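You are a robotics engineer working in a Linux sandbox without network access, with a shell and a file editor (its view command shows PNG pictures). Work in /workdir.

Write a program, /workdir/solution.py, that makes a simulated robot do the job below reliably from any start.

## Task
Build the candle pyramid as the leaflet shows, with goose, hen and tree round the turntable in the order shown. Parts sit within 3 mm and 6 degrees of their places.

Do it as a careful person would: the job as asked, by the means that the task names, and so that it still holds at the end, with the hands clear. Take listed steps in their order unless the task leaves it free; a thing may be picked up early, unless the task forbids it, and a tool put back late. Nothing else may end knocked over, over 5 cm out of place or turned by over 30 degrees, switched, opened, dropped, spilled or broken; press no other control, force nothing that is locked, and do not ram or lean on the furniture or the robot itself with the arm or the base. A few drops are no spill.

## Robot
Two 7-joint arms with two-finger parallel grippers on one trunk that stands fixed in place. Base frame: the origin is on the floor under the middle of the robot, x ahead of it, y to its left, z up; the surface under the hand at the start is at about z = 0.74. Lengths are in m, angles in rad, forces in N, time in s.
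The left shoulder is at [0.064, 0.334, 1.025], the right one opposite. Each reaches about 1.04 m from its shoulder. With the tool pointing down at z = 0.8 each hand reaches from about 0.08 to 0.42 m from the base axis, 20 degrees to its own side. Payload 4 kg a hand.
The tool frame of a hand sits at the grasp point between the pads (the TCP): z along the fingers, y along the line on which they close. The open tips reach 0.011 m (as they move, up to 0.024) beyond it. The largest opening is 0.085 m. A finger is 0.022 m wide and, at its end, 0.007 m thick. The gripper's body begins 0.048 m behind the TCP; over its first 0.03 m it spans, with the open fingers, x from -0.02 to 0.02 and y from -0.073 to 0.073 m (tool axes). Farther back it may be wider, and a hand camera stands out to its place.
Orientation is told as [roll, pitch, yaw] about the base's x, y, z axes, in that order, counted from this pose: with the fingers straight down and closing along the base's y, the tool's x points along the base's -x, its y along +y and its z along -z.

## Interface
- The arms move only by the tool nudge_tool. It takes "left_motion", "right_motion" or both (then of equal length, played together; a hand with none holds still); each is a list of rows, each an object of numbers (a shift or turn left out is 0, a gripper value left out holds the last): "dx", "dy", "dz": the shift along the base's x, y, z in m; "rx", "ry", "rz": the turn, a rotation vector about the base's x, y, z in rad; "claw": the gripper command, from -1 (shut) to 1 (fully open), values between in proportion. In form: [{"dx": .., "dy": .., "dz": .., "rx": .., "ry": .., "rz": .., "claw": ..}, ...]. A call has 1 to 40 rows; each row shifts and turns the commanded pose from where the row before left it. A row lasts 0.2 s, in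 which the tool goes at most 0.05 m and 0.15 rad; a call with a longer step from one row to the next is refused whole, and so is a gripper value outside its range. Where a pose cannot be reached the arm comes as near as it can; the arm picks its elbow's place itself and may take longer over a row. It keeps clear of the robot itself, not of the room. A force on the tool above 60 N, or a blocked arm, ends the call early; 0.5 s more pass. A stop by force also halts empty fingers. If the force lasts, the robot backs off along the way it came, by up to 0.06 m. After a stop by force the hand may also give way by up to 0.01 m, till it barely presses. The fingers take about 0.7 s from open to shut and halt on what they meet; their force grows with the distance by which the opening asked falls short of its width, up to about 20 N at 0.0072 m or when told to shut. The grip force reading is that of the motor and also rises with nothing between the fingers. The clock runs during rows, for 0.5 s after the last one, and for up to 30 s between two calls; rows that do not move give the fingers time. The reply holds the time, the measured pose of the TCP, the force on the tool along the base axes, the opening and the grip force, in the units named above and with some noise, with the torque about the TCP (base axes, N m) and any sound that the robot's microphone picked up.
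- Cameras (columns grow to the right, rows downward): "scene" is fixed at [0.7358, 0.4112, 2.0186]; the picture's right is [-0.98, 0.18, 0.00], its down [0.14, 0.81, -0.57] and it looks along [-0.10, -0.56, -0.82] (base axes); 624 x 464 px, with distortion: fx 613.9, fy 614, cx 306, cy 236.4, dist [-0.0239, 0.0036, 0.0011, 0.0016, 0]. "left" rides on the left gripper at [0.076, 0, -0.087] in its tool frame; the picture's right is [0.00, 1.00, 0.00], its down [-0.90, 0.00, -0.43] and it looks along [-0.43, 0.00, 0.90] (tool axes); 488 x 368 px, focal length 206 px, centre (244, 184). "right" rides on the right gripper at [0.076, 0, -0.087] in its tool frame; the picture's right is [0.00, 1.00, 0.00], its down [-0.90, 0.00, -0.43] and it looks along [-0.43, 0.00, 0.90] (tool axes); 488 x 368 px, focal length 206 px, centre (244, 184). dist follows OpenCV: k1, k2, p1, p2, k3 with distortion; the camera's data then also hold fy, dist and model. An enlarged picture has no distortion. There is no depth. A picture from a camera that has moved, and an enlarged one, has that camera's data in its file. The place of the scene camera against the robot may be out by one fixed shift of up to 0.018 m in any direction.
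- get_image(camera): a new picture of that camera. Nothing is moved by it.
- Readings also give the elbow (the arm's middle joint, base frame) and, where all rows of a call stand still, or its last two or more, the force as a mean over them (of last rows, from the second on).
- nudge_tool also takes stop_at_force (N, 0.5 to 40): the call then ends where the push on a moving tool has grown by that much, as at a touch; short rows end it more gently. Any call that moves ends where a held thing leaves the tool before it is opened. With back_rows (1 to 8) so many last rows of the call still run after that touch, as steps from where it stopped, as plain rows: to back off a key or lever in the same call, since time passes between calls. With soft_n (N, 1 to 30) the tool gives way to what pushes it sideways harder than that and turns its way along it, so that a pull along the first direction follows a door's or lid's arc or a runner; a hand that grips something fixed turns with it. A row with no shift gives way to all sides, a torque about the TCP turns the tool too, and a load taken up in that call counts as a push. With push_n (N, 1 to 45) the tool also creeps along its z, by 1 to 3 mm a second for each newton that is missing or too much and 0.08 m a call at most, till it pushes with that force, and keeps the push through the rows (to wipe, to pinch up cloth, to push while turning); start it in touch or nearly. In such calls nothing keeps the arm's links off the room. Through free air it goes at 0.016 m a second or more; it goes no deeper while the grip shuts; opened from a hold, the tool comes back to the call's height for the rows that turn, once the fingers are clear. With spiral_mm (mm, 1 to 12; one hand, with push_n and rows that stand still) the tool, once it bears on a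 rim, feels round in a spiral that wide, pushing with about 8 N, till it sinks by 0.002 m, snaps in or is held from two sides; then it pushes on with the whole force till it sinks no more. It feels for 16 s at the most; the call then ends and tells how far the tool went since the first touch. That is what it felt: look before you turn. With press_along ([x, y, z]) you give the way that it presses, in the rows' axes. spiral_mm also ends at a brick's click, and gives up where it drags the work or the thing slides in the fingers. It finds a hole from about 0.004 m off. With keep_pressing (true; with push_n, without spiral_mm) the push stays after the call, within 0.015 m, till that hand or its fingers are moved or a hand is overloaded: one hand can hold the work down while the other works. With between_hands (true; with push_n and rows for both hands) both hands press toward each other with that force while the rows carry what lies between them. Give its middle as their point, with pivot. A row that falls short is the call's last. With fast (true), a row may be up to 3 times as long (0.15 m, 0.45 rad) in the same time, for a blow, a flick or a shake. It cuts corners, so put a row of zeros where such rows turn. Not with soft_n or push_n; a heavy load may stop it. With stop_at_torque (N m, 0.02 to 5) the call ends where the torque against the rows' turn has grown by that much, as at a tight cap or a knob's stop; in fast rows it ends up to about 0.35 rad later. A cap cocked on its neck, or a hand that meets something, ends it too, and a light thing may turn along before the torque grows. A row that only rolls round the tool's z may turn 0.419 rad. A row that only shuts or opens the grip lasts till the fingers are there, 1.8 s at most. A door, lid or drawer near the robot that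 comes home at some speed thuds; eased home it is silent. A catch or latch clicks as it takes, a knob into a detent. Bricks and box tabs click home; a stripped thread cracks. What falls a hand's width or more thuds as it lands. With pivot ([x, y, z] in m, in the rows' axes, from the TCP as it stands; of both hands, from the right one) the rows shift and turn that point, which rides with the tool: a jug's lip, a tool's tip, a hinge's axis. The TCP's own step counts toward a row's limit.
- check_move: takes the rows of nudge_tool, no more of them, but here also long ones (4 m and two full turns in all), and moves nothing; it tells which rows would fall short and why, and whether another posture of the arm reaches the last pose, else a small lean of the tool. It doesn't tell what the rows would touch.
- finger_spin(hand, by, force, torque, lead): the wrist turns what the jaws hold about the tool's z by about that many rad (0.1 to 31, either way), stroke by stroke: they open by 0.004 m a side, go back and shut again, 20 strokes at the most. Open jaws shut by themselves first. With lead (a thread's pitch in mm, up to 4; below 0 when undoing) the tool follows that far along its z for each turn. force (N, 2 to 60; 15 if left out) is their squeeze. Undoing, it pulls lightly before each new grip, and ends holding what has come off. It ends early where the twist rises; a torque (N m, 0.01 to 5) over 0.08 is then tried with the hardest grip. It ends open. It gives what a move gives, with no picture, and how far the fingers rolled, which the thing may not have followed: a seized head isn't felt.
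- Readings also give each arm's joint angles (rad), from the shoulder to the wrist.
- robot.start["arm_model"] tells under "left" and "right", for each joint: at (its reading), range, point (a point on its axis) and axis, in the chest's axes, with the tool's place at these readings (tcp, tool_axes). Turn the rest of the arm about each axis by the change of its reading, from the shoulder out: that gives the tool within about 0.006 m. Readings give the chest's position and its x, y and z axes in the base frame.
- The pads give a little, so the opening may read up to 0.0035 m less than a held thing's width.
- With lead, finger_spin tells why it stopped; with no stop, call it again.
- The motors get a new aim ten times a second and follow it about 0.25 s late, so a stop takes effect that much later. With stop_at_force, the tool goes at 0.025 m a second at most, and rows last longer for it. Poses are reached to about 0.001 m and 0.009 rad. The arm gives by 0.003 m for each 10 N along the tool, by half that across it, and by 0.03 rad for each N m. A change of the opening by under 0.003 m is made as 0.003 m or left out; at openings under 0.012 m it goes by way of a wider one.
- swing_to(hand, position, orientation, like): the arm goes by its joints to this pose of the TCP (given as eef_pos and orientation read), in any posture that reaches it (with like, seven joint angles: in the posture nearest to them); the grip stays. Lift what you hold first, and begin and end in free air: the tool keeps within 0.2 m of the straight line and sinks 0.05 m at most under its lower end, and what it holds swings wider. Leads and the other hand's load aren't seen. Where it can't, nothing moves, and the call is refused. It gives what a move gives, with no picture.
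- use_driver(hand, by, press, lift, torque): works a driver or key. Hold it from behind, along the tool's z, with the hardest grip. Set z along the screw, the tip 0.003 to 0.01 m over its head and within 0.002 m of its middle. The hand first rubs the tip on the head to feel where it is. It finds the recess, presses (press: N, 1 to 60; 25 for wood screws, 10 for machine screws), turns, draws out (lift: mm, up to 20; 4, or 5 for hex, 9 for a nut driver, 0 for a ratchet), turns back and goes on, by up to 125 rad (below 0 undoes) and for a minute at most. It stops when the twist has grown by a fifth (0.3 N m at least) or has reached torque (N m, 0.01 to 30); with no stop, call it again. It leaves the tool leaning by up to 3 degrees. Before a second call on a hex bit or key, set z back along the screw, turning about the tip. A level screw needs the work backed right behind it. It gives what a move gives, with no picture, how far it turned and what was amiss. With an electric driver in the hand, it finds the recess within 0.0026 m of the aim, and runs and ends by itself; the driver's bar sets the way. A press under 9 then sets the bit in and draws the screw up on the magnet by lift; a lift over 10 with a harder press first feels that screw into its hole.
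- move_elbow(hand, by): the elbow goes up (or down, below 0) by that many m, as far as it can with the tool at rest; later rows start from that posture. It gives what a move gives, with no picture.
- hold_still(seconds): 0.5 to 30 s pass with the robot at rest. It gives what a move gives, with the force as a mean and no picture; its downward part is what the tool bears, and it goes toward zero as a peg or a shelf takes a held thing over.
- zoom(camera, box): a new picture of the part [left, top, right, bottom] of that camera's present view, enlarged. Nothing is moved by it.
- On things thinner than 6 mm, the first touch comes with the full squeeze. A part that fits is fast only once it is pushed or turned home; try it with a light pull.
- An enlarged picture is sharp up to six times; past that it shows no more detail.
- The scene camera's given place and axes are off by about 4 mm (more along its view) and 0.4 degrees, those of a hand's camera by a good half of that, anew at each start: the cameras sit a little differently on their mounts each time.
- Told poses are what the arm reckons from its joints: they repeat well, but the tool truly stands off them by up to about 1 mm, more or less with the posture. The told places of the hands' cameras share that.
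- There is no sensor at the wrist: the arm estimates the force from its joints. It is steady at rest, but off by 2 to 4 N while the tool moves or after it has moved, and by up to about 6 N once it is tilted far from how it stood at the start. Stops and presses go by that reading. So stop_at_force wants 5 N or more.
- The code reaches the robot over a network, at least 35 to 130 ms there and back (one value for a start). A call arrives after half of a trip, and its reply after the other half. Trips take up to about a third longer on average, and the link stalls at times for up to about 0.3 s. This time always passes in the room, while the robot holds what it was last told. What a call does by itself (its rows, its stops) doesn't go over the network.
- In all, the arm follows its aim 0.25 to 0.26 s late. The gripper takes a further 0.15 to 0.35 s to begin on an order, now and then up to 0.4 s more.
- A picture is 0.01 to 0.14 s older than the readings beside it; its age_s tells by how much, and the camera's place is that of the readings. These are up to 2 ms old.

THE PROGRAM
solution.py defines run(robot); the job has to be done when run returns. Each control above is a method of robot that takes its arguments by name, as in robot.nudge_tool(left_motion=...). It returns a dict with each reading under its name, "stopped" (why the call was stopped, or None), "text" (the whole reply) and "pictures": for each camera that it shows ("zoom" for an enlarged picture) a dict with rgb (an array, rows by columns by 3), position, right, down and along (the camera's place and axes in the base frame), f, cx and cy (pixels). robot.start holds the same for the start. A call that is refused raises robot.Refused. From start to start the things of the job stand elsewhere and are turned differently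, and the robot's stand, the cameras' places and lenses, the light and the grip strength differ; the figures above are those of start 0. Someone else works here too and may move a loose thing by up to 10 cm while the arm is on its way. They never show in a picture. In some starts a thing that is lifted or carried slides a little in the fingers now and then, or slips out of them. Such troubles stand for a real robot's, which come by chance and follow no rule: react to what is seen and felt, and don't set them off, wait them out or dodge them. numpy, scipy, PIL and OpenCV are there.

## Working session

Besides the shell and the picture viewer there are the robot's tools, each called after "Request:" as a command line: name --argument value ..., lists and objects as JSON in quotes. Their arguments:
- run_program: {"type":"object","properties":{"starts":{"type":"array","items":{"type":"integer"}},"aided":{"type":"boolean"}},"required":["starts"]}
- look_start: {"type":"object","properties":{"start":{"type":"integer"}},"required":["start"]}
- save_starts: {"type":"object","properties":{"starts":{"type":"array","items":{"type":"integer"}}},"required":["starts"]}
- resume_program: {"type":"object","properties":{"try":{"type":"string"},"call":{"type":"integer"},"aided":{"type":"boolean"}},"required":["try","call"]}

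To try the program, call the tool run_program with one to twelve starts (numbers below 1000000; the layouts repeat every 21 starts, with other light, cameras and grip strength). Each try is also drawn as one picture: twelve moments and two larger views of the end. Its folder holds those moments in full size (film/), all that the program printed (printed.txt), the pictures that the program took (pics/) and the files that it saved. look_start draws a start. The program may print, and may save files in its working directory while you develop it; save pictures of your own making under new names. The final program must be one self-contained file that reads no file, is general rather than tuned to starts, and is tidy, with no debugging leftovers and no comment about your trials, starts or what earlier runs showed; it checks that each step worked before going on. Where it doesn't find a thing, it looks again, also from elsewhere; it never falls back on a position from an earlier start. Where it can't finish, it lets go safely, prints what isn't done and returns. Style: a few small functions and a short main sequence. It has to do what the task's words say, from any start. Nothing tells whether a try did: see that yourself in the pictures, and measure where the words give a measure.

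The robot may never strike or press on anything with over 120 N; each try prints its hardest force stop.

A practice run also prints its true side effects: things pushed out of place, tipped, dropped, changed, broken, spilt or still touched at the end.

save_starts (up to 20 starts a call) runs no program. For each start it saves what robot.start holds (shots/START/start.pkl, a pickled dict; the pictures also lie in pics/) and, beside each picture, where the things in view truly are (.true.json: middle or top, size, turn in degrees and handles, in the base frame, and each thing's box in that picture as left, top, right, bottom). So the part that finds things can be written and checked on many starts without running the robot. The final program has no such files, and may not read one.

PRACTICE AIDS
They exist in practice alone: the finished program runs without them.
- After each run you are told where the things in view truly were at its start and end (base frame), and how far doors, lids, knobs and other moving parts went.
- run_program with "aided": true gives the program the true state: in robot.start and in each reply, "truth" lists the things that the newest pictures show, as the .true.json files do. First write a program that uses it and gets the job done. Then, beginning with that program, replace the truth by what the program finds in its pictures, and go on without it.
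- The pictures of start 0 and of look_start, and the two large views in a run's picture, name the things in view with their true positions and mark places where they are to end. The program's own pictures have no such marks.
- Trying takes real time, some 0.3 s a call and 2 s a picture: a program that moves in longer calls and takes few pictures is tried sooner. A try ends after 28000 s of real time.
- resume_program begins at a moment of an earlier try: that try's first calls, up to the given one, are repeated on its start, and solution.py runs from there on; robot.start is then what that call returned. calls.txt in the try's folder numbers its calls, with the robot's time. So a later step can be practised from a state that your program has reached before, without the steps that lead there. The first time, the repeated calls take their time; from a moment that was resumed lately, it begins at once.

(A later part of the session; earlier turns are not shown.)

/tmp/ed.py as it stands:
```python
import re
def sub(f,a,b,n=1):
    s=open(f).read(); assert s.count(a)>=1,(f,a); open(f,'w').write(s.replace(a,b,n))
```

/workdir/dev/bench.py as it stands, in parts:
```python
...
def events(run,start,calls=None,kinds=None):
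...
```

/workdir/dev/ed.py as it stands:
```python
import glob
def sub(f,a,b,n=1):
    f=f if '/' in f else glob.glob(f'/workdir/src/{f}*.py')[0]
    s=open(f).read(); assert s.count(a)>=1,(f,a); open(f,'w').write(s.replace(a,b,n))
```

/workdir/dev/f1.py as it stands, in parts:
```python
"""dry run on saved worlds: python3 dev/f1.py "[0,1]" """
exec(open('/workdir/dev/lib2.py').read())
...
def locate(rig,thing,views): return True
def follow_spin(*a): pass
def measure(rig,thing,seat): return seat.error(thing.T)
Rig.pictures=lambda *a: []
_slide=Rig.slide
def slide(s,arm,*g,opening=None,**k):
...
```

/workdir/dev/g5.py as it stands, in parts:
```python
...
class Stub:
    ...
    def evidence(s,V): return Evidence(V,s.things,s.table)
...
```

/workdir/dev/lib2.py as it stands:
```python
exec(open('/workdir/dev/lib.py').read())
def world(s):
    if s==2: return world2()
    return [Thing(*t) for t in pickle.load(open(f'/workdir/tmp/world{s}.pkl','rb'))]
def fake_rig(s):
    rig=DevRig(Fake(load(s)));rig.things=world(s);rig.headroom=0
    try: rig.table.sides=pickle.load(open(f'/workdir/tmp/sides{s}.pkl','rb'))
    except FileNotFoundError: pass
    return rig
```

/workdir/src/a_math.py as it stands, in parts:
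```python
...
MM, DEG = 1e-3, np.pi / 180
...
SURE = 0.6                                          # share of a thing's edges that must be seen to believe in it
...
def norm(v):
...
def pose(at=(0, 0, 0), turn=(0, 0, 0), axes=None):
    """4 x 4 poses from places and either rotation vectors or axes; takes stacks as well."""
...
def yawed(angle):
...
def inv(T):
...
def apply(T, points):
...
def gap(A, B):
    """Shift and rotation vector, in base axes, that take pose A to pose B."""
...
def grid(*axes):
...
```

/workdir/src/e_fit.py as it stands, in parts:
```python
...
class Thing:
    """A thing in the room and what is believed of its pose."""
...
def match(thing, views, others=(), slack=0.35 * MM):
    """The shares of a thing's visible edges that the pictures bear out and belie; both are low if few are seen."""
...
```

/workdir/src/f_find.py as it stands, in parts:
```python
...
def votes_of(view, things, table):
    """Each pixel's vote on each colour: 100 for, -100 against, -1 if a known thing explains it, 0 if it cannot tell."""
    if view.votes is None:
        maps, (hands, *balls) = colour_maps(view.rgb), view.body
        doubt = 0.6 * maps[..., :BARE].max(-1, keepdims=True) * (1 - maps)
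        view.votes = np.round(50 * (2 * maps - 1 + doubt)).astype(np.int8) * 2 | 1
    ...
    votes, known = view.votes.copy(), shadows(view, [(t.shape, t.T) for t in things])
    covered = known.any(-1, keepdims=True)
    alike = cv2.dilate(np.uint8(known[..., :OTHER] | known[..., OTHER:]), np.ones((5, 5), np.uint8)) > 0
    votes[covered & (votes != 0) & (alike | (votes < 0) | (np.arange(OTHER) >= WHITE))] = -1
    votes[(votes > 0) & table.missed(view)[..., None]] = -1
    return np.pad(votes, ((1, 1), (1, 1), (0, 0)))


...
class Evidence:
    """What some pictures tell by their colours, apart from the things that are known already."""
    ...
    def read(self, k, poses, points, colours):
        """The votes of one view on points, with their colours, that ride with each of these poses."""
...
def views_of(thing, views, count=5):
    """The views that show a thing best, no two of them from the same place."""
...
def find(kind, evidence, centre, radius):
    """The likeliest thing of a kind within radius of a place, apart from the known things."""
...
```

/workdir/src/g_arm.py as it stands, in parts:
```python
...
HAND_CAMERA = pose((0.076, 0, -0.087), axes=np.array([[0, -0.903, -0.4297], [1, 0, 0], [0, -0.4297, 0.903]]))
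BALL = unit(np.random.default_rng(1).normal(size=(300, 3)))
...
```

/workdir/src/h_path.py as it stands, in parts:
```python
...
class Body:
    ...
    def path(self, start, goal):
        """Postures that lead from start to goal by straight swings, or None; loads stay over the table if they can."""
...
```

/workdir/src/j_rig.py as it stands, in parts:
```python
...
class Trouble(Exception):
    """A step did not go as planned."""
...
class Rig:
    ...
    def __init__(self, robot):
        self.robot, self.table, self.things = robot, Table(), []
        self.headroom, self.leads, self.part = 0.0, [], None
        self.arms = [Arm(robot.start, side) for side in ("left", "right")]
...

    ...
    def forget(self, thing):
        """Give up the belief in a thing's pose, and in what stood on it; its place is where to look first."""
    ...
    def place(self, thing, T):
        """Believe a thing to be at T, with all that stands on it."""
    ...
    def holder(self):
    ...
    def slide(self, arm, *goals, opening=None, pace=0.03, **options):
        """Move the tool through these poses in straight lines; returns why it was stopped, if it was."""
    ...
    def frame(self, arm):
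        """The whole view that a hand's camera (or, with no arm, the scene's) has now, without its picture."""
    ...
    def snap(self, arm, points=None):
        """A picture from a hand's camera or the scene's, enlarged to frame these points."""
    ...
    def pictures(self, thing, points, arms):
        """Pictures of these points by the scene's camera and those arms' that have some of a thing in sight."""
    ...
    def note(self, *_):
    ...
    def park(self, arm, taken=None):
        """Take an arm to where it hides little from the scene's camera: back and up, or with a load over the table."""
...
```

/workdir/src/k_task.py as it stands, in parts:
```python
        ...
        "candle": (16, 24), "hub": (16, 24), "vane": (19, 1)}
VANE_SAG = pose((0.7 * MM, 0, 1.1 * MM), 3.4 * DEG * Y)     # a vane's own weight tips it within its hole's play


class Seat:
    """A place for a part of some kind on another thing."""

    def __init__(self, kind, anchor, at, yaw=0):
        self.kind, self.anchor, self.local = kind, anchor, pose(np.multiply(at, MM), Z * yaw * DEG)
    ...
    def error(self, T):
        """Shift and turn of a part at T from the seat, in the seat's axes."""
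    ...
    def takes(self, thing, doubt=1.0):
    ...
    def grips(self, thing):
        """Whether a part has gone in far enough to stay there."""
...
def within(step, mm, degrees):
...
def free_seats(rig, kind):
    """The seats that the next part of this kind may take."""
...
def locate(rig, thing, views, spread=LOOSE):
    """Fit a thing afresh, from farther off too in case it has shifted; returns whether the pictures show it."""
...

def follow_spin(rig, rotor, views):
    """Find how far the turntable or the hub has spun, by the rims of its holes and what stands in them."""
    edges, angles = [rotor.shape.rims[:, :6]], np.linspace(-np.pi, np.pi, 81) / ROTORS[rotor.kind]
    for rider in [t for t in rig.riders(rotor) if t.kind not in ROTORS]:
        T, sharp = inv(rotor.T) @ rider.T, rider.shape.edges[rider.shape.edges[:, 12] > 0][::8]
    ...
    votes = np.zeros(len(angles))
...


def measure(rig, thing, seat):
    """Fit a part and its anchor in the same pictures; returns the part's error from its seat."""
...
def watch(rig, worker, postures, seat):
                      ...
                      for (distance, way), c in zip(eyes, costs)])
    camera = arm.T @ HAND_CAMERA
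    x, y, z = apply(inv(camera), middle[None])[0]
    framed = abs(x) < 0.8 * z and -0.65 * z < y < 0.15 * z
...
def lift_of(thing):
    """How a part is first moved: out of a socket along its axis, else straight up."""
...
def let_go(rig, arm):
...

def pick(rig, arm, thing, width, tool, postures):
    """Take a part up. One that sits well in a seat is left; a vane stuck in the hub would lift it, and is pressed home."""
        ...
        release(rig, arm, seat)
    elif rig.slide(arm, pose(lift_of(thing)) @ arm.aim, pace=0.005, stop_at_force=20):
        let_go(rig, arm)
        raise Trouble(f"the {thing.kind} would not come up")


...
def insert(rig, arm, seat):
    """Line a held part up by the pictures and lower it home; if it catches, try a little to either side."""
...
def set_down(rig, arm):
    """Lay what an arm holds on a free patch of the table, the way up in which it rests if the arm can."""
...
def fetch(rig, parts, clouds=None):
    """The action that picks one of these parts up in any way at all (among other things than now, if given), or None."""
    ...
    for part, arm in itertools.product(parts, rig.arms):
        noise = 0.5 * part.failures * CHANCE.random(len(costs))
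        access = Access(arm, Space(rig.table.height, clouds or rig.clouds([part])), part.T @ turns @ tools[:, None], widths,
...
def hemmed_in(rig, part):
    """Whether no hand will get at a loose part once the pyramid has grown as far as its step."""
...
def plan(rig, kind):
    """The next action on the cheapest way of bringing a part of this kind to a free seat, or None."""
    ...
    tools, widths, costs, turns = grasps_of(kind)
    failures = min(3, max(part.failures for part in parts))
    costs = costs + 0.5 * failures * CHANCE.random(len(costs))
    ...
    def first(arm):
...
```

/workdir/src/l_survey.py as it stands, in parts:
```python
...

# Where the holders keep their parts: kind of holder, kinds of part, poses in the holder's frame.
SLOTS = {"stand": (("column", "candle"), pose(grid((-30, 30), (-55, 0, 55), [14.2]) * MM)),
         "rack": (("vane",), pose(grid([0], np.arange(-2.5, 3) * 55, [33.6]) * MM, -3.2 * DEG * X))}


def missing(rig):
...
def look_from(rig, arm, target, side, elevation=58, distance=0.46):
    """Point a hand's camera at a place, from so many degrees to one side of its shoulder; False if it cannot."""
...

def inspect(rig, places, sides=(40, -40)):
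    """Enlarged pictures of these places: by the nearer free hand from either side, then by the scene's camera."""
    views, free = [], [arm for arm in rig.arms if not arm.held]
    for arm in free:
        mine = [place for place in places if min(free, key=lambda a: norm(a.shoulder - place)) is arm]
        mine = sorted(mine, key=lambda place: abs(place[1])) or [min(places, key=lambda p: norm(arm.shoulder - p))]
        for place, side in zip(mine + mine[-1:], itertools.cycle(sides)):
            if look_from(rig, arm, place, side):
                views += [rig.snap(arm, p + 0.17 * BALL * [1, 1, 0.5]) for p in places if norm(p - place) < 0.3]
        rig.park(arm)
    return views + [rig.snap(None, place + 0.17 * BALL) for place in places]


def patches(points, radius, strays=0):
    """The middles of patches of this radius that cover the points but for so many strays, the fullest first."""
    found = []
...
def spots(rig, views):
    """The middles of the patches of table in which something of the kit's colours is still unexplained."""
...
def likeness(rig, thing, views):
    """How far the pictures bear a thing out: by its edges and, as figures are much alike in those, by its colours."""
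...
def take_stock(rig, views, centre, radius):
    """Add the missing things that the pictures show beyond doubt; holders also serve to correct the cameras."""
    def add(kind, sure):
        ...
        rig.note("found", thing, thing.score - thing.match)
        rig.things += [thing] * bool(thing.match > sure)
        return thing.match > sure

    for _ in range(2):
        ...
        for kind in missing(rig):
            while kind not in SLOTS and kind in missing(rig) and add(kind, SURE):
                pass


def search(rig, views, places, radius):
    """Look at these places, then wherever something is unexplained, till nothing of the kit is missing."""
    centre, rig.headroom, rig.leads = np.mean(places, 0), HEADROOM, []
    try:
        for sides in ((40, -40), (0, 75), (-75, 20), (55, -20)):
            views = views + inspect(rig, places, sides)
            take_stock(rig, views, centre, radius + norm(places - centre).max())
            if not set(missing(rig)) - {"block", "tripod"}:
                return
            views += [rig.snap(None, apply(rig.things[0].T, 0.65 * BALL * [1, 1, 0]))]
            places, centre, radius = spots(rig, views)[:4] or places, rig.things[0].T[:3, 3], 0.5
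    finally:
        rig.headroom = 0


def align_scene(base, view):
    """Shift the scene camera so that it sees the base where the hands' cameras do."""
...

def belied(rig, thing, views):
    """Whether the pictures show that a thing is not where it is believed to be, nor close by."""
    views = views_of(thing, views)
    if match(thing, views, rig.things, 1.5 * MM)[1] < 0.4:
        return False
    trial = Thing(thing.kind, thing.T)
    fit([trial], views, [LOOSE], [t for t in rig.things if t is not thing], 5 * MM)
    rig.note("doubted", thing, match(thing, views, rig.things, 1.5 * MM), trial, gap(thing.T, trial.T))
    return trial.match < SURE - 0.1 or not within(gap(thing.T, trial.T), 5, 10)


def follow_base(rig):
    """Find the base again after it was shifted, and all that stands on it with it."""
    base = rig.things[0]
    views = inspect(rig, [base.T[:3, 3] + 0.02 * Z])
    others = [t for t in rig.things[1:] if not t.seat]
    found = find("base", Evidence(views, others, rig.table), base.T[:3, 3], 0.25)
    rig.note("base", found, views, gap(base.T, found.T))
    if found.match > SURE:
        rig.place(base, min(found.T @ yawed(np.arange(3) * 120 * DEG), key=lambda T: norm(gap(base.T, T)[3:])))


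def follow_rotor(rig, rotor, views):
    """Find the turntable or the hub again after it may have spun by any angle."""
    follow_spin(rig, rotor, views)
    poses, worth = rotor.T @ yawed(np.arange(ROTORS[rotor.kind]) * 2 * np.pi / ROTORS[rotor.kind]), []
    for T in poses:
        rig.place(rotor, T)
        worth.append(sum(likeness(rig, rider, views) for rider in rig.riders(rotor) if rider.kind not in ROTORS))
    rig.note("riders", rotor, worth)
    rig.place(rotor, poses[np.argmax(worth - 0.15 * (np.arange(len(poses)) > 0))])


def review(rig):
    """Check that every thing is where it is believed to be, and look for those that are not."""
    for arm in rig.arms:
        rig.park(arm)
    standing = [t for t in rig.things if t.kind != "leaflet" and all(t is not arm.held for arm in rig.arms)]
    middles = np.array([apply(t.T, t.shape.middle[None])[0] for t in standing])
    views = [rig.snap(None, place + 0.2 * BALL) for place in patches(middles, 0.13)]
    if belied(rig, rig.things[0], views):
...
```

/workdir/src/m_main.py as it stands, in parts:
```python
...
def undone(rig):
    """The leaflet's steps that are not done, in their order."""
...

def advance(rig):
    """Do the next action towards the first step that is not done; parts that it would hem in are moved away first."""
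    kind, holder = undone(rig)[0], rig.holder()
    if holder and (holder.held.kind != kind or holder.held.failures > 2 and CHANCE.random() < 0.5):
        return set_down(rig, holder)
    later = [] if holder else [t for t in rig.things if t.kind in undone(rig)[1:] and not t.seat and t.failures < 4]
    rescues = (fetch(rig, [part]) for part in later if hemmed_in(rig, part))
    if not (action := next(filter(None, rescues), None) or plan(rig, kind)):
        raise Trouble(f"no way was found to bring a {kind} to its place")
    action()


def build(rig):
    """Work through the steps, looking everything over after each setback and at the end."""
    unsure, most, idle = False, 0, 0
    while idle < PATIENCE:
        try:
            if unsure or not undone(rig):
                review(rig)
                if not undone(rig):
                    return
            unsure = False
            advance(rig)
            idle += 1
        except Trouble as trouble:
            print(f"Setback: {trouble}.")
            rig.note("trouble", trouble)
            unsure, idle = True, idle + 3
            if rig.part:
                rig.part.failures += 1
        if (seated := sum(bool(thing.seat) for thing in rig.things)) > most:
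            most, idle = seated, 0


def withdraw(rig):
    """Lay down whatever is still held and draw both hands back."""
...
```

```bash
cd /workdir; export OPENBLAS_NUM_THREADS=1; cat >> dev/ed.py <<'EOF'
def between(f,a,b,new):
    f=f if '/' in f else glob.glob(f'/workdir/src/{f}*.py')[0]
    s=open(f).read();i=s.index(a);j=s.index(b,i) if b else len(s);open(f,'w').write(s[:i]+new+s[j:])
EOF
python3 - <<'EOF'
import sys,re;sys.path.insert(0,'dev')
from ed import sub,between
sub('f_find','(np.arange(OTHER) >= WHITE)','(np.arange(OTHER) == BARE)')
sub('f_find','''    white = (evidence.at(grid(span, span, [0]) * step + centre, WHITE)
             - evidence.at(grid(span, span, [0]) * step + centre, BARE)).reshape(len(span), -1)
''','''    ground = grid(span, span, [0]) * step
    white = evidence.at(ground + centre, WHITE) * (norm(ground) > 0.15) - evidence.at(ground + centre, BARE)
    white = white.reshape(len(span), -1)
''')
EOF
cat > dev/b12.py <<'EOF'
"""find a seated figure by the free search, on the views of its release or of an inspection"""
exec(open('/workdir/dev/bench.py').read())
for run,start in eval(sys.argv[1]):
  for rig,thing,seat,views,call,old in events(run,start,None,FIGURES+('candle',)):
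    if rig.holder(): continue
    measure(rig,thing,seat);rig.things.remove(thing);t0=time.time()
    f=find(thing.kind,rig.evidence(views),rig.things[0].T[:3,3],.25)
    print(run,start,call,fmt([thing,f]),len(views),fmt(seat.error(f.T)),'%.1fs'%(time.time()-t0),flush=True)
EOF
timeout 500 python3 dev/b12.py "[(16,44),(16,16),(16,11)]"; cat dev/g5.py
```

```text
16 44 143 [goose(0.83) goose(0.83)] 3 [-0.3 0.1 0.8 | 0.1 0.2 2.5] 1.9s
16 44 175 [hen(0.87) hen(0.35)] 3 [276.3 -30.8 -36.1 | -7.2 -74.4 -22.4] 0.8s
16 44 205 [tree(0.84) tree(0.86)] 3 [-0.8 -0.4 -0.2 | -0.7 0.1 -0.0] 1.0s
16 44 358 [candle(0.90) candle(0.92)] 3 [-0.4 0.1 0.1 | -0.2 -0.1 -0.0] 1.2s
16 44 391 [candle(0.90) candle(0.90)] 3 [0.4 -0.1 -0.1 | 0.1 -0.1 0.0] 1.3s
16 44 427 [candle(0.89) candle(0.49)] 3 [-66.0 116.8 6.8 | 32.1 17.0 0.0] 1.5s
16 16 135 [goose(0.87) goose(0.44)] 3 [-16.3 -22.7 17.3 | -117.7 24.6 -30.5] 1.4s
16 16 162 [hen(0.86) hen(0.52)] 3 [0.6 1.2 0.1 | 10.5 0.4 -18.1] 1.4s
16 16 198 [tree(0.83) tree(0.33)] 3 [-180.0 -167.6 -57.2 | 62.4 33.0 0.0] 0.6s
16 16 359 [candle(0.82) candle(0.83)] 3 [0.5 -0.1 0.4 | -0.0 0.0 0.0] 1.4s
16 16 387 [candle(0.89) candle(0.83)] 3 [-24.2 83.4 -40.4 | 18.2 5.0 0.0] 0.8s
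16 16 417 [candle(0.87) candle(0.86)] 3 [0.3 -0.3 0.3 | -0.6 -0.2 0.0] 0.9s
16 11 209 [goose(0.81) goose(0.29)] 3 [-3.7 32.2 29.9 | 51.6 89.8 -66.4] 1.5s
16 11 282 [hen(0.62) hen(0.47)] 3 [-145.8 11.4 -26.6 | 34.8 70.5 48.5] 0.8s
16 11 288 [hen(0.71) hen(0.38)] 2 [-123.4 9.1 -19.0 | 51.8 68.3 67.0] 0.6s
16 11 460 [goose(0.83) goose(0.43)] 2 [5.9 43.5 45.9 | -19.0 -5.9 -87.1] 0.8s
16 11 533 [hen(0.84) hen(0.42)] 3 [-10.4 -188.9 -44.7 | -64.8 -33.5 -56.4] 0.9s
16 11 570 [tree(0.89) tree(0.90)] 3 [-0.9 -0.4 -0.2 | -0.2 0.2 -0.0] 0.6s
16 11 742 [candle(0.84) candle(0.47)] 3 [-1.8 159.4 -23.8 | 4.8 -0.2 0.0] 0.7s
16 11 772 [candle(0.86) candle(0.46)] 3 [0.7 134.5 -23.3 | -6.8 -0.5 -0.0] 0.8s
16 11 802 [candle(0.82) candle(0.82)] 3 [-0.7 0.5 0.3 | 0.1 0.0 0.0] 1.5s
exec(open('/workdir/dev/g4.py').read().split('if __name__')[0])
DATA={0:11,7:11,14:11,1:12,5:12,13:12,**{s:13 for s in(3,4,6,8,9,10,11,12,15,16,17,18)}}
def mid(t):
    P=apply(t.T,t.shape.hull);return (P.min(0)+P.max(0))/2
def err(t,s):
    tr=[x for x in truth(s%21) if KIND[x['name']]==t.kind]
    if not tr: return 0
    c=[apply(t.T,t.shape.middle[None])[0],mid(t)];return round(1000*min(norm(p-x['centre']) for x in tr for p in c))
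class Stub:
    def __init__(s): s.table=Table();s.lines=[];s.fails=[]
    def evidence(s,V): return Evidence(V,s.things,s.table)
    def note(s,*a):
        s.lines.append(' '.join(map(fmt,a)))
        if a[0]=='found' and a[1].match<=SURE: s.fails.append(f'{a[1].kind[:4]}{a[1].match:.2f}')
def tile(V,K,t,size=160):
    m=apply(t.T,t.shape.middle[None])[0];vs=views_of(t,V,1)
    if not vs: return np.zeros((size,size,3),np.uint8)
    v=vs[0];p,d=v.project(m);r=int(1.2*t.shape.radius*v.f/d)+4;im=np.pad(draw(v,[t],2,K),((4*r,4*r),(4*r,4*r),(0,0)));p=(2*p+4*r).astype(int)
    im=cv2.resize(im[p[1]-2*r:p[1]+2*r,p[0]-2*r:p[0]+2*r],(size,size),interpolation=cv2.INTER_AREA);cv2.putText(im,f'{t.kind} {t.match:.2f}',(3,14),0,.5,(0,255,0),1);return im
def overlay(V,K,name): save(name,montage([tile(V,K,t) for t in K if t.kind not in('base','leaflet','column','candle')],8))
if __name__=='__main__':
  for s in eval(sys.argv[1]):
    V,B,_=surveyed(DATA[s],s);Wd=[v for v in V if v.tag in('first','wide')];rig=Stub();K=rig.things=[B];t0=time.time();K.append(find_leaflet(rig.evidence(Wd),B.T[:3,3]));rig.table.trace(rig.evidence(Wd),B.T[:3,3])
    close=[v for v in V if v.tag in('tile','base','scene')]
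    try: take_stock(rig,close+Wd,B.T[:3,3],.75)
    except Exception as e: print('EXC',repr(e))
    miss=[k for k,c in KIT.items() for _ in range(c-len(all_of(rig,k)))]
    print(s,round(time.time()-t0),'s MISS',miss,'weak:',' '.join(f'{t.kind[:4]} {t.match:.2f} e{err(t,s)}' for t in K[2:] if t.match<.7 or (err(t,s)>4 and t.kind not in('vane','yoke'))),'| fails',' '.join(rig.fails),flush=True);pickle.dump([(t.kind,t.T) for t in K],open(f'/workdir/tmp/world{s}.pkl','wb'))
    pickle.dump(rig.table.sides,open(f'/workdir/tmp/sides{s}.pkl','wb'));pickle.dump({v.camera.name:v.camera.fix for v in V},open(f'/workdir/tmp/fix{s}.pkl','wb'))
    open(f'/workdir/tmp/stock{s}.txt','w').write('\n'.join(rig.lines));overlay(close,K,f'/workdir/tmp/o{s}.png')
```

```bash
cd /workdir; export OPENBLAS_NUM_THREADS=1; python3 - <<'EOF'
import sys,re;sys.path.insert(0,'dev')
from ed import sub,between
sub('f_find','''    covered = known.any(-1, keepdims=True)
    alike = cv2.dilate(np.uint8(known[..., :OTHER] | known[..., OTHER:]), np.ones((5, 5), np.uint8)) > 0
    votes[covered & (votes != 0) & (alike | (votes < 0) | (np.arange(OTHER) >= WHITE))] = -1
'''.replace('>= WHITE','== BARE'),'''    covered = known.any(-1, keepdims=True) & (votes != 0)
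    alike = cv2.dilate(np.uint8(known[..., :OTHER] | known[..., OTHER:]), np.ones((5, 5), np.uint8)) > 0
    votes[covered & (votes < -25)] = -25
    votes[covered & (alike | (np.arange(OTHER) == BARE))] = -1
''')
sub('dev/b12.py',"rig.things[0].T[:3,3],.25)","rig.things[0].T[:3,3],.13)")
EOF
timeout 500 python3 dev/b12.py "[(16,44),(16,16),(16,11)]"
```

```text
16 44 143 [goose(0.83) goose(0.83)] 3 [-0.3 0.1 0.7 | 0.0 0.3 2.6] 2.1s
16 44 175 [hen(0.87) hen(0.88)] 3 [0.3 -0.0 -0.5 | -0.3 -0.3 -0.1] 1.6s
16 44 205 [tree(0.84) tree(0.87)] 3 [-0.8 0.4 -0.2 | -0.3 0.6 -0.0] 1.0s
16 44 358 [candle(0.90) candle(0.91)] 3 [0.1 0.5 0.1 | -0.1 0.1 -0.0] 1.1s
16 44 391 [candle(0.90) candle(0.90)] 3 [0.2 -0.4 -0.1 | -0.0 -0.2 0.0] 1.2s
16 44 427 [candle(0.89) candle(0.89)] 3 [-0.1 0.0 0.3 | 0.1 -0.3 0.0] 0.8s
16 16 135 [goose(0.87) goose(0.37)] 3 [-12.8 -8.5 2.7 | 43.9 129.1 63.0] 1.5s
16 16 162 [hen(0.86) hen(0.37)] 3 [-2.6 8.8 4.7 | 57.1 -28.0 80.6] 1.4s
16 16 198 [tree(0.83) tree(0.91)] 3 [0.3 -0.1 1.0 | -0.3 -0.1 0.0] 1.0s
16 16 359 [candle(0.82) candle(0.83)] 3 [-0.3 -0.2 0.4 | 0.1 -0.1 0.0] 1.5s
16 16 387 [candle(0.89) candle(0.89)] 3 [-0.3 -0.1 0.5 | -0.2 0.1 0.0] 0.9s
16 16 417 [candle(0.87) candle(0.86)] 3 [0.2 -0.5 0.1 | -0.5 0.3 0.0] 1.0s
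16 11 209 [goose(0.81) goose(0.37)] 3 [-1.9 24.0 42.6 | 52.9 113.5 -68.0] 1.5s
16 11 282 [hen(0.83) hen(0.38)] 3 [-121.7 8.8 -10.1 | 71.1 69.4 77.1] 0.8s
16 11 288 [hen(0.70) hen(0.44)] 2 [-110.9 8.3 -16.6 | -65.8 26.9 -130.9] 0.7s
16 11 460 [goose(0.83) goose(0.25)] 2 [4.8 27.5 39.5 | -53.7 66.9 -17.2] 1.0s
16 11 533 [hen(0.84) hen(0.33)] 3 [20.7 84.0 30.0 | 60.3 -2.6 -44.5] 1.2s
16 11 570 [tree(0.89) tree(0.89)] 3 [0.8 -0.0 -0.0 | 0.0 -0.3 0.0] 0.7s
16 11 742 [candle(0.84) candle(0.85)] 3 [0.2 -0.3 -0.4 | 0.1 -0.1 -0.0] 1.6s
16 11 772 [candle(0.86) candle(0.86)] 3 [0.5 0.4 0.3 | -0.0 -0.0 0.0] 0.8s
16 11 802 [candle(0.82) candle(0.81)] 3 [0.5 0.7 0.3 | 0.0 -0.1 0.0] 1.6s
```

```bash
cd /workdir; export OPENBLAS_NUM_THREADS=1; mkdir -p tmp/bak; cp tmp/world*.pkl tmp/sides*.pkl tmp/bak/; python3 - <<'EOF'
import sys,re;sys.path.insert(0,'dev')
from ed import sub,between
sub('f_find','''"""Each pixel's vote on each colour: 100 for, -100 against, -1 if a known thing explains it, 0 if it cannot tell."""''','''"""Each pixel's vote on each colour: 100 for, -100 against, -1 if a known thing explains it, 0 if it cannot tell."""''')
# holders
sub('l_survey','''# Where the holders keep their parts: kind of holder, kinds of part, poses in the holder's frame.
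SLOTS = {"stand": (("column", "candle"), pose(grid((-30, 30), (-55, 0, 55), [14.2]) * MM)),
         "rack": (("vane",), pose(grid([0], np.arange(-2.5, 3) * 55, [33.6]) * MM, -3.2 * DEG * X))}
''','')
sub('k_task','''# a vane's own weight tips it within its hole's play
''','''# a vane's own weight tips it within its hole's play

# Where the holders keep their parts: kind of holder, kinds of part, poses in the holder's frame.
SLOTS = {"stand": (("column", "candle"), pose(grid((-30, 30), (-55, 0, 55), [14.2]) * MM)),
         "rack": (("vane",), pose(grid([0], np.arange(-2.5, 3) * 55, [33.6]) * MM, -3.2 * DEG * X))}
SLOT_MIDDLE = 22 * MM                                       # how high over the table the holders' holes have their middle
''')
sub('k_task','''def pick(rig, arm, thing, width, tool, postures):''','''def stayed(rig, arm, holder, carried):
    """Whether the pictures show a holder where it stood, rather than carried along with the part drawn from it."""
    views = rig.pictures(arm.held, arm.held.T[:3, 3] - 0.03 * Z + 0.07 * BALL, [arm])
    trials = [Thing(holder.kind, T) for T in (holder.T, carried @ holder.T)]
    for trial in trials:
        fit([trial], views, [LOOSE], [t for t in rig.things if t is not holder])
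    rig.note("stayed", *trials, views)
    return trials[0].match >= trials[1].match


def lift(rig, arm):
    """Raise a part that was just gripped; one in a holder is first set upright, so that it does not bind in its hole."""
    thing, start = arm.held, arm.aim
    holder = next((t for t in rig.things if t.kind in SLOTS
                   and norm((t.T @ SLOTS[t.kind][1] - thing.T)[:, :3, 3]).min() < 5 * MM), None)
    way = [pose(lift_of(thing)) @ start]
    if holder:
        pivot = thing.T[:3, 3] + (holder.T[2, 3] + SLOT_MIDDLE - thing.T[2, 3]) * thing.T[:3, 2]
        way = pose(pivot + np.outer((0, 0.035), Z), np.cross(thing.T[:3, 2], Z)) @ pose(-pivot) @ start
    if rig.slide(arm, *way, pace=0.005, stop_at_force=20) or holder and not stayed(rig, arm, holder, arm.aim @ inv(start)):
        rig.slide(arm, start, pace=0.005, stop_at_force=8)
        let_go(rig, arm)
        raise Trouble(f"the {thing.kind} would not come free")


def pick(rig, arm, thing, width, tool, postures):''')
sub('k_task','''    elif rig.slide(arm, pose(lift_of(thing)) @ arm.aim, pace=0.005, stop_at_force=20):
        let_go(rig, arm)
        raise Trouble(f"the {thing.kind} would not come up")
''','''    else:
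        lift(rig, arm)
''')
# spin scan over a span
sub('k_task','''def follow_spin(rig, rotor, views):
    """Find how far the turntable or the hub has spun, by the rims of its holes and what stands in them."""
    edges, angles = [rotor.shape.rims[:, :6]], np.linspace(-np.pi, np.pi, 81) / ROTORS[rotor.kind]
''','''def follow_spin(rig, rotor, views, anyhow=False):
    """Find how far the turntable or the hub has spun, by the rims of its holes and what stands in them."""
    edges, span = [rotor.shape.rims[:, :6]], 180 / (1 if anyhow else ROTORS[rotor.kind])
    angles = np.arange(-span, span, 1.0) * DEG
''')
sub('l_survey','''        rig.things += [thing] * bool(thing.match > sure)
        return thing.match > sure
''','''        rig.things += [thing] * bool(thing.match > sure)
        return thing.match > sure
''')
sub('l_survey','''            while kind not in SLOTS and kind in missing(rig) and add(kind, SURE):
''','''            while kind not in SLOTS and kind in missing(rig) and add(kind, SURE + 0.12 * any(k in SLOTS for k in missing(rig))):
''')
between('l_survey','def belied',None,'''def belied(rig, thing, views):
    """Whether pictures from afar cast doubt on a thing's place."""
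    views = views_of(thing, views)
    if match(thing, views, rig.things, 1.5 * MM)[1] < 0.35:
        return False
    trial = Thing(thing.kind, thing.T)
    fit([trial], views, [LOOSE], [t for t in rig.things if t is not thing], 5 * MM)
    rig.note("doubted", thing, match(thing, views, rig.things, 1.5 * MM), trial, gap(thing.T, trial.T))
    return trial.match < SURE or not within(gap(thing.T, trial.T), 4, 8)


def follow_base(rig, views):
    """Find the base again after it was shifted, and all that stands on it with it."""
    base, others = rig.things[0], [t for t in rig.things[1:] if not t.seat]
    found = find("base", Evidence(views, others, rig.table), base.T[:3, 3], 0.25)
    rig.note("base", found, views, gap(base.T, found.T))
    if found.match > SURE:
        rig.place(base, min(found.T @ yawed(np.arange(3) * 120 * DEG), key=lambda T: norm(gap(base.T, T)[3:])))


def follow_rotor(rig, rotor, views):
    """Find the turntable or the hub again after it may have spun by any angle."""
    before, count = rotor.T, ROTORS[rotor.kind]
    riders, worth = [rider for rider in rig.riders(rotor) if rider.kind not in ROTORS], []
    follow_spin(rig, rotor, views, anyhow=bool(riders))
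    poses = np.vstack([[before], rotor.T @ yawed(np.arange(count) * 2 * np.pi / count)])
    for T in poses:
        rig.place(rotor, T)
        worth.append(sum(likeness(rig, thing, views) for thing in [rotor] + riders))
    rig.note("riders", rotor, worth)
    rig.place(rotor, poses[np.argmax(worth - np.minimum(0.6 * abs(gap(before, poses)[:, 5]), 0.15))])


def recheck(rig, thing, views):
    """Fit a doubted thing to close pictures. If it is in plain sight and they do not show it, it is forgotten."""
    views = views_of(thing, views)
    hidden = sum(match(thing, views, rig.things)) < 0.6
    if not hidden and locate(rig, thing, views, LOOSE if thing.kind in FITS else FLAT) and thing.match > SURE - 0.04:
        if thing.seat and not thing.seat.takes(thing, 1.2):
            for rider in rig.riders(thing):
                rig.forget(rider)
            thing.seat = None
    elif thing.kind == "base":
        follow_base(rig, views)
    elif not hidden:
        rig.forget(thing)


def review(rig):
    """Check that every thing is where it is believed to be: from afar, then closely; look for those that are not."""
    for arm in rig.arms:
        rig.park(arm)
    standing = [t for t in rig.things if t.kind != "leaflet" and all(t is not arm.held for arm in rig.arms)]
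    standing.sort(key=lambda t: STEPS.index(t.kind) if t.kind in STEPS else -1)
    middles = {t: apply(t.T, t.shape.middle[None])[0] for t in standing}
    views = [rig.snap(None, place + 0.2 * BALL) for place in patches(np.array(list(middles.values())), 0.13)]
    rotors = [t for t in standing if t.kind in ROTORS and t.seat]
    for rotor in rotors:
        follow_rotor(rig, rotor, views_of(rotor, views))
    if doubted := [t for t in standing if belied(rig, t, views)]:
        views = inspect(rig, patches(np.array([middles[t] for t in doubted]), 0.14))
        for thing in standing:
            if thing in rig.things and thing in doubted:
                recheck(rig, thing, views)
            if thing in rig.things and thing in rotors and set(rig.riders(thing)) & set(doubted):
                follow_rotor(rig, thing, views_of(thing, views))
    if rig.part in standing and rig.part in rig.things and not rig.part.seat and rig.part.failures > 1:
        rig.forget(rig.part)
    rig.note("review", views, missing(rig))
    if rig.leads or set(missing(rig)) & set(STEPS):
        search(rig, views, patches(np.array(rig.leads or [rig.things[0].T[:3, 3]]), 0.12), 0.25)
''')
EOF
grep -n "def gap" -A8 src/a_math.py; grep -n "def about" -A5 src/a_math.py; cat src/h_path.py
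```

```text
68:def gap(A, B):
69-    """Shift and rotation vector, in base axes, that take pose A to pose B."""
70-    R = B[..., :3, :3] @ np.swapaxes(A[..., :3, :3], -1, -2)
71-    turn = Rotation.from_matrix(R.reshape(-1, 3, 3)).as_rotvec().reshape(R.shape[:-1])
72-    return np.concatenate([B[..., :3, 3] - A[..., :3, 3], turn], -1)
73-
74-
75-def moved(T, step):
76-    """Pose T after a shift and a turn about its own origin, both in base axes."""
80:def about(T, angle):
81-    """The motion that turns everything about the z of pose T."""
82-    return T @ yawed(angle) @ inv(T)
83-
84-
85-def polar(radius, degrees, z=0):


# ---------------------------------------------------------------- free space and paths

LEVERS = np.array([0.8, 0.8, 0.5, 0.6, 0.3, 0.33, 0.1])     # about how far a joint's turn of 1 rad takes the hand


class Space:
    """What an arm has to keep clear of: the table's top and a cloud of points."""

    def __init__(self, table, clouds):
        self.table, self.tree = table, cKDTree(np.vstack(clouds), balanced_tree=False)

    def clearance(self, points, radii=0.0, limit=0.03):
        """The least room round each set of points (or balls), counted up to limit."""
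        far = self.tree.query(points, distance_upper_bound=limit + np.max(radii))[0]
        return np.minimum((np.minimum(far, points[..., 2] - self.table) - radii).min(-1), limit)

    def between_fingers(self, tool, width, margin):
        """Whether anything lies in the space that the fingers sweep as they shut to this width."""
        half = np.array([0.011, (width + GRIP_PLAY) / 2 + 0.007, 0.02])
        middle = tool @ pose((finger_tip(width) - half[2]) * Z)
        near = self.tree.data[self.tree.query_ball_point(middle[:3, 3], norm(half + 2 * MM))]
        return (abs(apply(inv(middle), near)) < half + margin).all(1).any()


class Body:
    """An arm with a given opening and load, thinned out for checking paths."""

    def __init__(self, arm, space, opening=None, load=None, table=None):
        self.arm, self.space, self.table = arm, space, table
        points = arm.hand(opening).skin[:, :3]
        if load is not None:
            points = np.vstack([points, load])
        self.points = points[np.unique(np.round(points / 0.012), axis=0, return_index=True)[1]]

    def gap(self, q, limit=0.03):
        """The least room between the arm and the space's contents in each posture, counted up to limit."""
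        middles, radii, tool = self.arm.balls(q)
        return np.minimum(self.space.clearance(middles, radii, limit),
                          self.space.clearance(apply(tool, self.points), 4 * MM, limit))

    def room(self, q):
        return np.minimum(self.gap(q), self.arm.mount_room(*self.arm.balls(q)[:2]))

    def waypoints(self, ends):
        """Postures drawn back from either end, the same with the other end's wrist, and blends of them."""
        steps = [[0, 0, 0.04], [0, 0, 0.1], [0, 0, 0.18], [-0.05, 0, 0.04], [-0.1, 0, 0.1], [-0.15, 0, 0.2]]
        nodes = []
        for q, far, T in zip(ends, ends[::-1], self.arm.forward(ends)[0]):
            out = unit((T[:3, 3] - self.arm.shoulder) * [1, 1, 0])
            tools = np.vstack([pose(np.array(steps) @ [out, np.cross(Z, out), Z]) @ T, T @ pose(np.outer((-0.04, -0.1), Z))])
            drawn, ok = self.arm.follow(q, tools)
            drawn = np.vstack([drawn[ok], q - np.outer((0.2, 0.45, 0.8), np.eye(7)[1])])
            nodes += [drawn, np.where(np.arange(7) < 4, drawn, far)]
        nodes = np.vstack(nodes)
        a, b = CHANCE.choice(nodes, (2, 50))
        blends = a + CHANCE.random((50, 1)) * (b - a) + CHANCE.normal(size=a.shape) * CHANCE.uniform(0, 0.4, (50, 1))
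        return np.vstack([nodes, blends])

    def path(self, start, goal):
        """Postures that lead from start to goal by straight swings, or None; loads stay over the table if they can."""
        return self.table and self.route(start, goal, self.table) or self.route(start, goal, Table())

    def route(self, start, goal, table):
        ends, inside = np.array([start, goal]), lambda q: table.margin(self.arm.forward(q)[0][:, :3, 3])
        margins, brink = self.room(ends) - 2 * MM, min(0.11, *inside(ends)) - 0.01

        def free(q):
            need = np.minimum((margins + 0.04 * abs(q[:, None] - ends) @ LEVERS).min(1), TRAVEL_ROOM)
            return ((self.room(q) >= need) & (inside(q) > brink)
                    & (self.arm.slack(q) > min(0.1, *self.arm.slack(ends)) - 0.01))

        def passable(a, b):
            q = np.linspace(a, b, int(abs(b - a) @ LEVERS / 0.025) + 5)
            return all(free(q[k::4]).all() for k in (1, 3, 2, 0))

        if passable(start, goal):
            return [goal]
        nodes, known = ends, {(0, 1): False}
        for _ in range(3):
            fresh = self.waypoints(ends)[0 if nodes is ends else -50:]
            nodes = np.vstack([nodes, fresh[free(fresh)]])
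            cost = abs(nodes[:, None] - nodes).max(2) + 0.2 * norm(nodes[:, None] - nodes) + 0.5
            for _ in range(120):
                for (a, b), ok in known.items():
                    cost[a, b] = cost[b, a] = cost[a, b] if ok else np.inf
                total, before = dijkstra(cost, indices=0, return_predecessors=True)
                if np.isinf(total[1]):
                    break
                stops = [1]
                while stops[0]:
                    stops.insert(0, before[stops[0]])
                for edge in zip(stops, stops[1:]):
                    if not known.setdefault(edge, known.get(edge) or passable(*nodes[list(edge)])):
                        break
                else:
                    return list(nodes[stops[1:]])
        return None
```

```bash
cd /workdir; export OPENBLAS_NUM_THREADS=1; python3 - <<'EOF'
import sys,re;sys.path.insert(0,'dev')
from ed import sub,between
between('l_survey','    if doubted := ','    rig.note("review"','''    if doubted := [t for t in standing if belied(rig, t, views)]:
        views = inspect(rig, patches(np.array([middles[t] for t in doubted]), 0.14))
    for thing in standing:
        if thing in rig.things and thing in rotors and set([thing] + rig.riders(thing)) & set(doubted):
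            follow_rotor(rig, thing, views_of(thing, views))
        if thing in rig.things and thing in doubted:
            recheck(rig, thing, views)
        elif thing in rig.things and puzzling(rig, thing):
            rig.forget(thing)
''')
sub('l_survey','def review(rig):','''def puzzling(rig, thing):
    """Whether a loose part had better be found afresh: it has failed again and again, or may be in its seat after all."""
    loose = thing.kind in FITS and not thing.seat
    return loose and (thing.failures > 1 or rig.setbacks > 1 and any(s.grips(thing) for s in free_seats(rig, thing.kind)))


def review(rig):''')
between('l_survey','def inspect','def patches','''def inspect(rig, places, sides=(40, -40)):
    """Enlarged pictures of these places: by the nearer free hand from either side, then by the scene's camera."""
    views, free, rig.headroom = [], [arm for arm in rig.arms if not arm.held], HEADROOM
    for arm in free:
        mine = [place for place in places if min(free, key=lambda a: norm(a.shoulder - place)) is arm]
        mine = sorted(mine, key=lambda place: abs(place[1])) or [min(places, key=lambda p: norm(arm.shoulder - p))]
        for place, side in zip(mine + mine[-1:], itertools.cycle(sides)):
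            if look_from(rig, arm, place, side):
                views += [rig.snap(arm, p + 0.17 * BALL * [1, 1, 0.5]) for p in places if norm(p - place) < 0.3]
        rig.park(arm)
    rig.headroom = 0
    return views + [rig.snap(None, place + 0.17 * BALL) for place in places]


''')
between('l_survey','def search','def align_scene','''def search(rig, views, places, radius):
    """Look at these places, then wherever something is unexplained, till nothing of the kit is missing."""
    centre, rig.leads = np.mean(places, 0), []
    for sides in np.roll([(40, -40), (0, 75), (-75, 20), (55, -20)], -rig.setbacks, 0):
        views = views + inspect(rig, places, sides)
        take_stock(rig, views, centre, radius + norm(places - centre).max())
        if not set(missing(rig)) - {"block", "tripod"}:
            return
        views += [rig.snap(None, apply(rig.things[0].T, 0.65 * BALL * [1, 1, 0]))]
        places, centre, radius = spots(rig, views)[:4] or places, rig.things[0].T[:3, 3], 0.5


''')
sub('j_rig','self.headroom, self.leads, self.part = 0.0, [], None','self.headroom, self.leads, self.part, self.setbacks = 0.0, [], None, 0')
sub('k_task','noise = 0.5 * part.failures * CHANCE','noise = 0.5 * min(3, max(rig.setbacks, part.failures)) * CHANCE')
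sub('k_task','failures = min(3, max(part.failures for part in parts))','failures = min(3, max(rig.setbacks, *(part.failures for part in parts)))')
sub('k_task','''    camera = arm.T @ HAND_CAMERA
    x, y, z''','''    costs += 0.6 * min(3, rig.setbacks) * CHANCE.random(len(costs))
    camera = arm.T @ HAND_CAMERA
    x, y, z''')
between('m_main','def advance','def withdraw','''def advance(rig):
    """Do the next action towards the first step that is not done; parts that it would hem in are moved away first."""
    kind, holder = undone(rig)[0], rig.holder()
    if holder and (holder.held.kind != kind or holder.held.failures > 2 and CHANCE.random() < 0.5):
        return set_down(rig, holder)
    later = [t for t in rig.things if t.kind in undone(rig)[1:] and not t.seat and t.failures < 3]
    rescues = (fetch(rig, [part]) for part in later if not holder and rig.setbacks < 4 and hemmed_in(rig, part))
    if not (action := next(filter(None, rescues), None) or plan(rig, kind)):
        raise Trouble(f"no way was found to bring a {kind} to its place")
    action()


def build(rig):
    """Work through the steps, looking everything over after each setback and at the end."""
    unsure, most, actions = False, 0, 0
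    while actions + 3 * rig.setbacks < PATIENCE:
        try:
            if unsure or not undone(rig):
                review(rig)
                if not undone(rig):
                    return
            unsure, actions = False, actions + 1
            advance(rig)
        except Trouble as trouble:
            print(f"Setback: {trouble}.")
            rig.note("trouble", trouble)
            unsure, rig.headroom, rig.setbacks = True, 0, rig.setbacks + 1
            if rig.part:
                rig.part.failures += 1
        if (seated := sum(bool(thing.seat) for thing in rig.things)) > most:
            most, actions, rig.setbacks = seated, 0, 0


''')
sub('dev/f1.py',"Rig.pictures=lambda *a: []","Rig.pictures=lambda *a: []\ndef stayed(*a): return True")
sub('dev/f1.py',"def follow_spin(*a): pass","def follow_spin(*a,**k): pass")
EOF
(timeout 3000 python3 dev/f1.py "[11,0,1,2,3,4,5,6,7,8]" > tmp/d1.txt 2>&1 &) ; (timeout 3000 python3 dev/f1.py "[14,16,9,10,12,13,15,17,18]" > tmp/d2.txt 2>&1 &) ; cat src/g_arm.py | sed -n 1,165p
```

```text
# ---------------------------------------------------------------- the robot's body

TOOL_DOWN = np.diag([-1.0, 1.0, -1.0])
FULL_OPENING = 0.085
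POST_RADIUS = 0.06
HAND_CAMERA = pose((0.076, 0, -0.087), axes=np.array([[0, -0.903, -0.4297], [1, 0, 0], [0, -0.4297, 0.903]]))
BALL = unit(np.random.default_rng(1).normal(size=(300, 3)))


def finger_tip(opening):
    """How far the finger tips reach beyond the TCP."""
    return np.sqrt(0.05715 ** 2 - (opening / 2 - 0.0049) ** 2) - 0.032


def link(start, end, radius, half_width):
    ends = np.vstack([polar(radius, np.arange(0, 360, 45))[:, :2] + at for at in (start, end)])
    return [Solid([(x, y, z) for x in (-half_width, half_width) for y, z in ends], OTHER, 4)]


@functools.cache
def hand_shape(opening_mm):
    half, tip = opening_mm / 2, finger_tip(opening_mm * MM) / MM
    solids = block((-20, 20), (-19, 19), (-80, -48), OTHER, spacing=4)
    solids += block((-30, 30), (-42, 42), (-105, -74), OTHER, 8, spacing=6)
    solids += block((-57, -36), (-19, 19), (-117, -80), OTHER, spacing=6)
    for side in (np.array([1, 1]), np.array([-1, 1])):
        inner, outer = np.array([half + 7.8, tip - 44.6]), np.array([half + 25.7, tip - 51])
        elbow = np.array([54.5 + 7.6 * half / 42.5, -63 - 24 * half / 42.5])
        solids += block((-11, 11), sorted(side[0] * np.array([half, half + 7])), (tip - 37.5, tip), OTHER)
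        solids += link(side * (half + 7, tip - 24), side * outer, 6, 13.5) + link(side * inner, side * outer, 6, 13.5)
        solids += link(side * (12.7, -76.6), side * inner, 6, 19.5) + link(side * outer, side * elbow, 6, 13.5)
        solids += link(side * (30.6, -83), side * elbow, 6, 10)
    return Shape(solids)


@functools.cache
def hand_points(opening_mm):
    """Places and radii of small balls on the hand's skin, close together at the finger tips."""
    shape = hand_shape(opening_mm)
    points = np.vstack([shape.corners, shape.skin[:, :3]])
    size = np.select([points[:, 2] > 0.002, points[:, 2] > -0.04], [0.003, 0.005], 0.009)
    keep = np.unique(np.c_[np.round(points / size[:, None]), size], axis=0, return_index=True)[1]
    return points[keep], 0.7 * (size[keep] - 0.003)


def whole_mm(opening):
    return 2 * round(opening / (2 * MM))


WRIST_BALLS = np.array([[0, 0, -0.115, 0.043], [0, 0, -0.145, 0.046], [0, 0, -0.175, 0.046], [0, 0, -0.21, 0.046],
                        [0.08, 0, -0.1, 0.034], [0.05, 0, -0.115, 0.025],
                        [0.056, 0.024, -0.166, 0.027], [0.056, -0.024, -0.166, 0.027]])


class Arm:
    """One arm: its kinematics, its latest readings and what it holds."""

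    def __init__(self, start, side):
        model, chest = start["arm_model"][side], np.array(start["chest position"])
        self.side, self.limits = side, np.array(model["range"])
        self.points, self.axes = np.array(model["point"]) + chest, unit(model["axis"])
        self.home = pose(model["tcp"] + chest, axes=Rotation.from_matrix(np.transpose(model["tool_axes"])).as_matrix())
        for j, angle in enumerate(model["at"]):
            back = pose(self.points[j], -angle * self.axes[j]) @ pose(-self.points[j])
            self.points[j:], self.axes[j:] = apply(back, self.points[j:]), self.axes[j:] @ back[:3, :3].T
            self.home = back @ self.home
        self.shoulder = np.r_[self.points[0, :2], self.points[1, 2]]
        self.lengths = np.diff(np.r_[self.points[[1, 3, 5], 2], self.home[2, 3]])
        self.camera = Camera(side, 3 * MM, 0.3 * DEG)
        self.held, self.grip, self.width = None, np.eye(4), 0.0
        self.read(start)
        self.aim = self.T

    def read(self, reply):
        get = lambda name: np.array(reply[f"{self.side}_{name}"])
        self.T = pose(get("eef_pos"), axes=Rotation.from_euler("xyz", get("orientation")).as_matrix() @ TOOL_DOWN)
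        self.q, self.opening, self.force = get("joint angles"), float(get("gripper_width")), get("force")
        if self.held:
            self.held.T = self.T @ self.grip

    def forward(self, q):
        """Tool poses, and the joints' places and axes, for a stack of postures."""
        R, shift, places, axes = np.eye(3), np.zeros((len(q), 3)), [], []
        for point, axis, angle in zip(self.points, self.axes, q.T[:, :, None, None]):
            places.append(R @ point + shift)
            K = np.cross(np.eye(3), axis)
            R = R @ (np.eye(3) + np.sin(angle) * K + (1 - np.cos(angle)) * K @ K)
            axes.append(R @ axis)
            shift = places[-1] - R @ point
        return pose(shift, axes=R) @ self.home, np.stack(places, 1), np.stack(axes, 1)

    def follow(self, q, T):
        """The postures next to q that put the tool at T, and whether they do within the joints' ranges."""
        q = np.broadcast_to(q, np.broadcast_shapes(q.shape, T.shape[:-2] + (7,))).reshape(-1, 7)
        for _ in range(7):
            tool, places, axes = self.forward(q)
            error = gap(tool, T)
            J = np.concatenate([np.cross(axes, tool[:, None, :3, 3] - places), axes], 2)
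            step = (J @ np.linalg.solve(J.transpose(0, 2, 1) @ J + 1e-5 * np.eye(6), error[..., None]))[..., 0]
            q = q + step / np.maximum(1, norm(step) / 0.4)[:, None]
        return q, (norm(error) < 5e-4) & (self.slack(q) > 0.06)

    def sweep(self, q, tools):
        """The postures that lead from q through these tool poses, or None."""
        way = [q]
        for T in tools:
            (q,), (ok,) = self.follow(q, T[None])
            if not ok or q[3] < 0.25 or abs(q - way[-1]).max() > 0.7:
                return None
            way.append(q)
        return way

    def slack(self, q):
        return np.minimum(q - self.limits[:, 0], self.limits[:, 1] - q).min(-1)

    def postures(self, T):
        """Rough postures for a stack of tool poses, with what each costs (infinite: out of reach)."""
        upper, lower, hand = self.lengths
        reach = T[:, None, :3, 3] - hand * T[:, None, :3, 2] - self.shoulder
        bend = (norm(reach) ** 2 - upper ** 2 - lower ** 2) / (2 * upper * lower)
        elbow = np.arccos(np.clip(bend, -1, 1))
        lift = np.arctan2(lower * np.sin(elbow), upper + lower * bend)[..., None]
        swivel, out = np.linspace(-1.2, 1.2, 7), unit(reach)
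        aside = unit(np.cross(Z, out))
        up = np.cos(swivel)[:, None] * np.cross(out, aside) + np.sin(swivel)[:, None] * aside
        z, y = np.cos(lift) * out + np.sin(lift) * up, np.cross(up, out)
        arm = np.stack([np.cross(y, z), y, z], -1)
        fore = arm @ pose(turn=elbow[..., None] * Y)[..., :3, :3]
        wrist = np.swapaxes(fore, -1, -2) @ T[:, None, :3, :3] @ self.home[:3, :3].T
        elbow = np.broadcast_to(elbow[..., None], z.shape[:2] + (1,))
        q = np.hstack([np.concatenate([zyz(arm, 1), elbow, zyz(wrist, k)], -1) for k in (1, -1)])
        q *= np.sign(self.axes.sum(1))
        cost = (0.25 * np.tile(swivel, 2) ** 2 + 6 * np.maximum(0.4 - self.slack(q), 0)
                + 2 * np.maximum(0.35 - abs(q[..., 5]), 0) + 1.5 * np.maximum(0.6 - q[..., 3], 0))
        return q, np.where((self.slack(q) > 0.12) & (q[..., 3] > 0.25), cost, np.inf)

    def balls(self, q):
        """Middles and radii of balls that enclose the links and the wrist, for a stack of postures."""
        tool, places, _ = self.forward(q)
        runs = [(1, 3, 8), (3, 5, 7), (5, 6, 3)]
        middles = [places[:, a, None] + np.linspace(0.2 * (a == 1), 1, n, endpoint=False)[:, None]
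                   * (places[:, b] - places[:, a])[:, None] for a, b, n in runs]
        radii = np.r_[np.repeat([0.065, 0.058, 0.055], [8, 7, 3]), WRIST_BALLS[:, 3]]
        return np.concatenate(middles + [apply(tool, WRIST_BALLS[:, :3])], 1), radii, tool

    def mount_room(self, middles, radii):
        """The least room between each set of balls and the posts that the arms stand on."""
        offsets = np.concatenate([middles[:, 11:] - self.shoulder, middles - self.shoulder * [1, -1, 1]], 1)
        return (norm(np.maximum(offsets, [-9, -9, 0])) - np.r_[radii[11:], radii] - POST_RADIUS).min(1)

    def hand(self, opening=None):
        return hand_shape(whole_mm(self.opening if opening is None else opening))

    def cloud(self, q=None):
        """Points on the skin of the arm and its load."""
        middles, radii, tool = self.balls((self.q if q is None else q)[None])
        balls = middles[0][:, None] + radii[:, None, None] * BALL
        load = [apply(tool[0] @ self.grip, self.held.shape.skin[:, :3])] if self.held else []
        return np.vstack([balls.reshape(-1, 3), apply(tool[0], self.hand().skin[:, :3])] + load)


def body_of(arms, q=None):
    """The hands' shapes, and balls for the rest of the arms, as they stand now (or would in posture q)."""
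```

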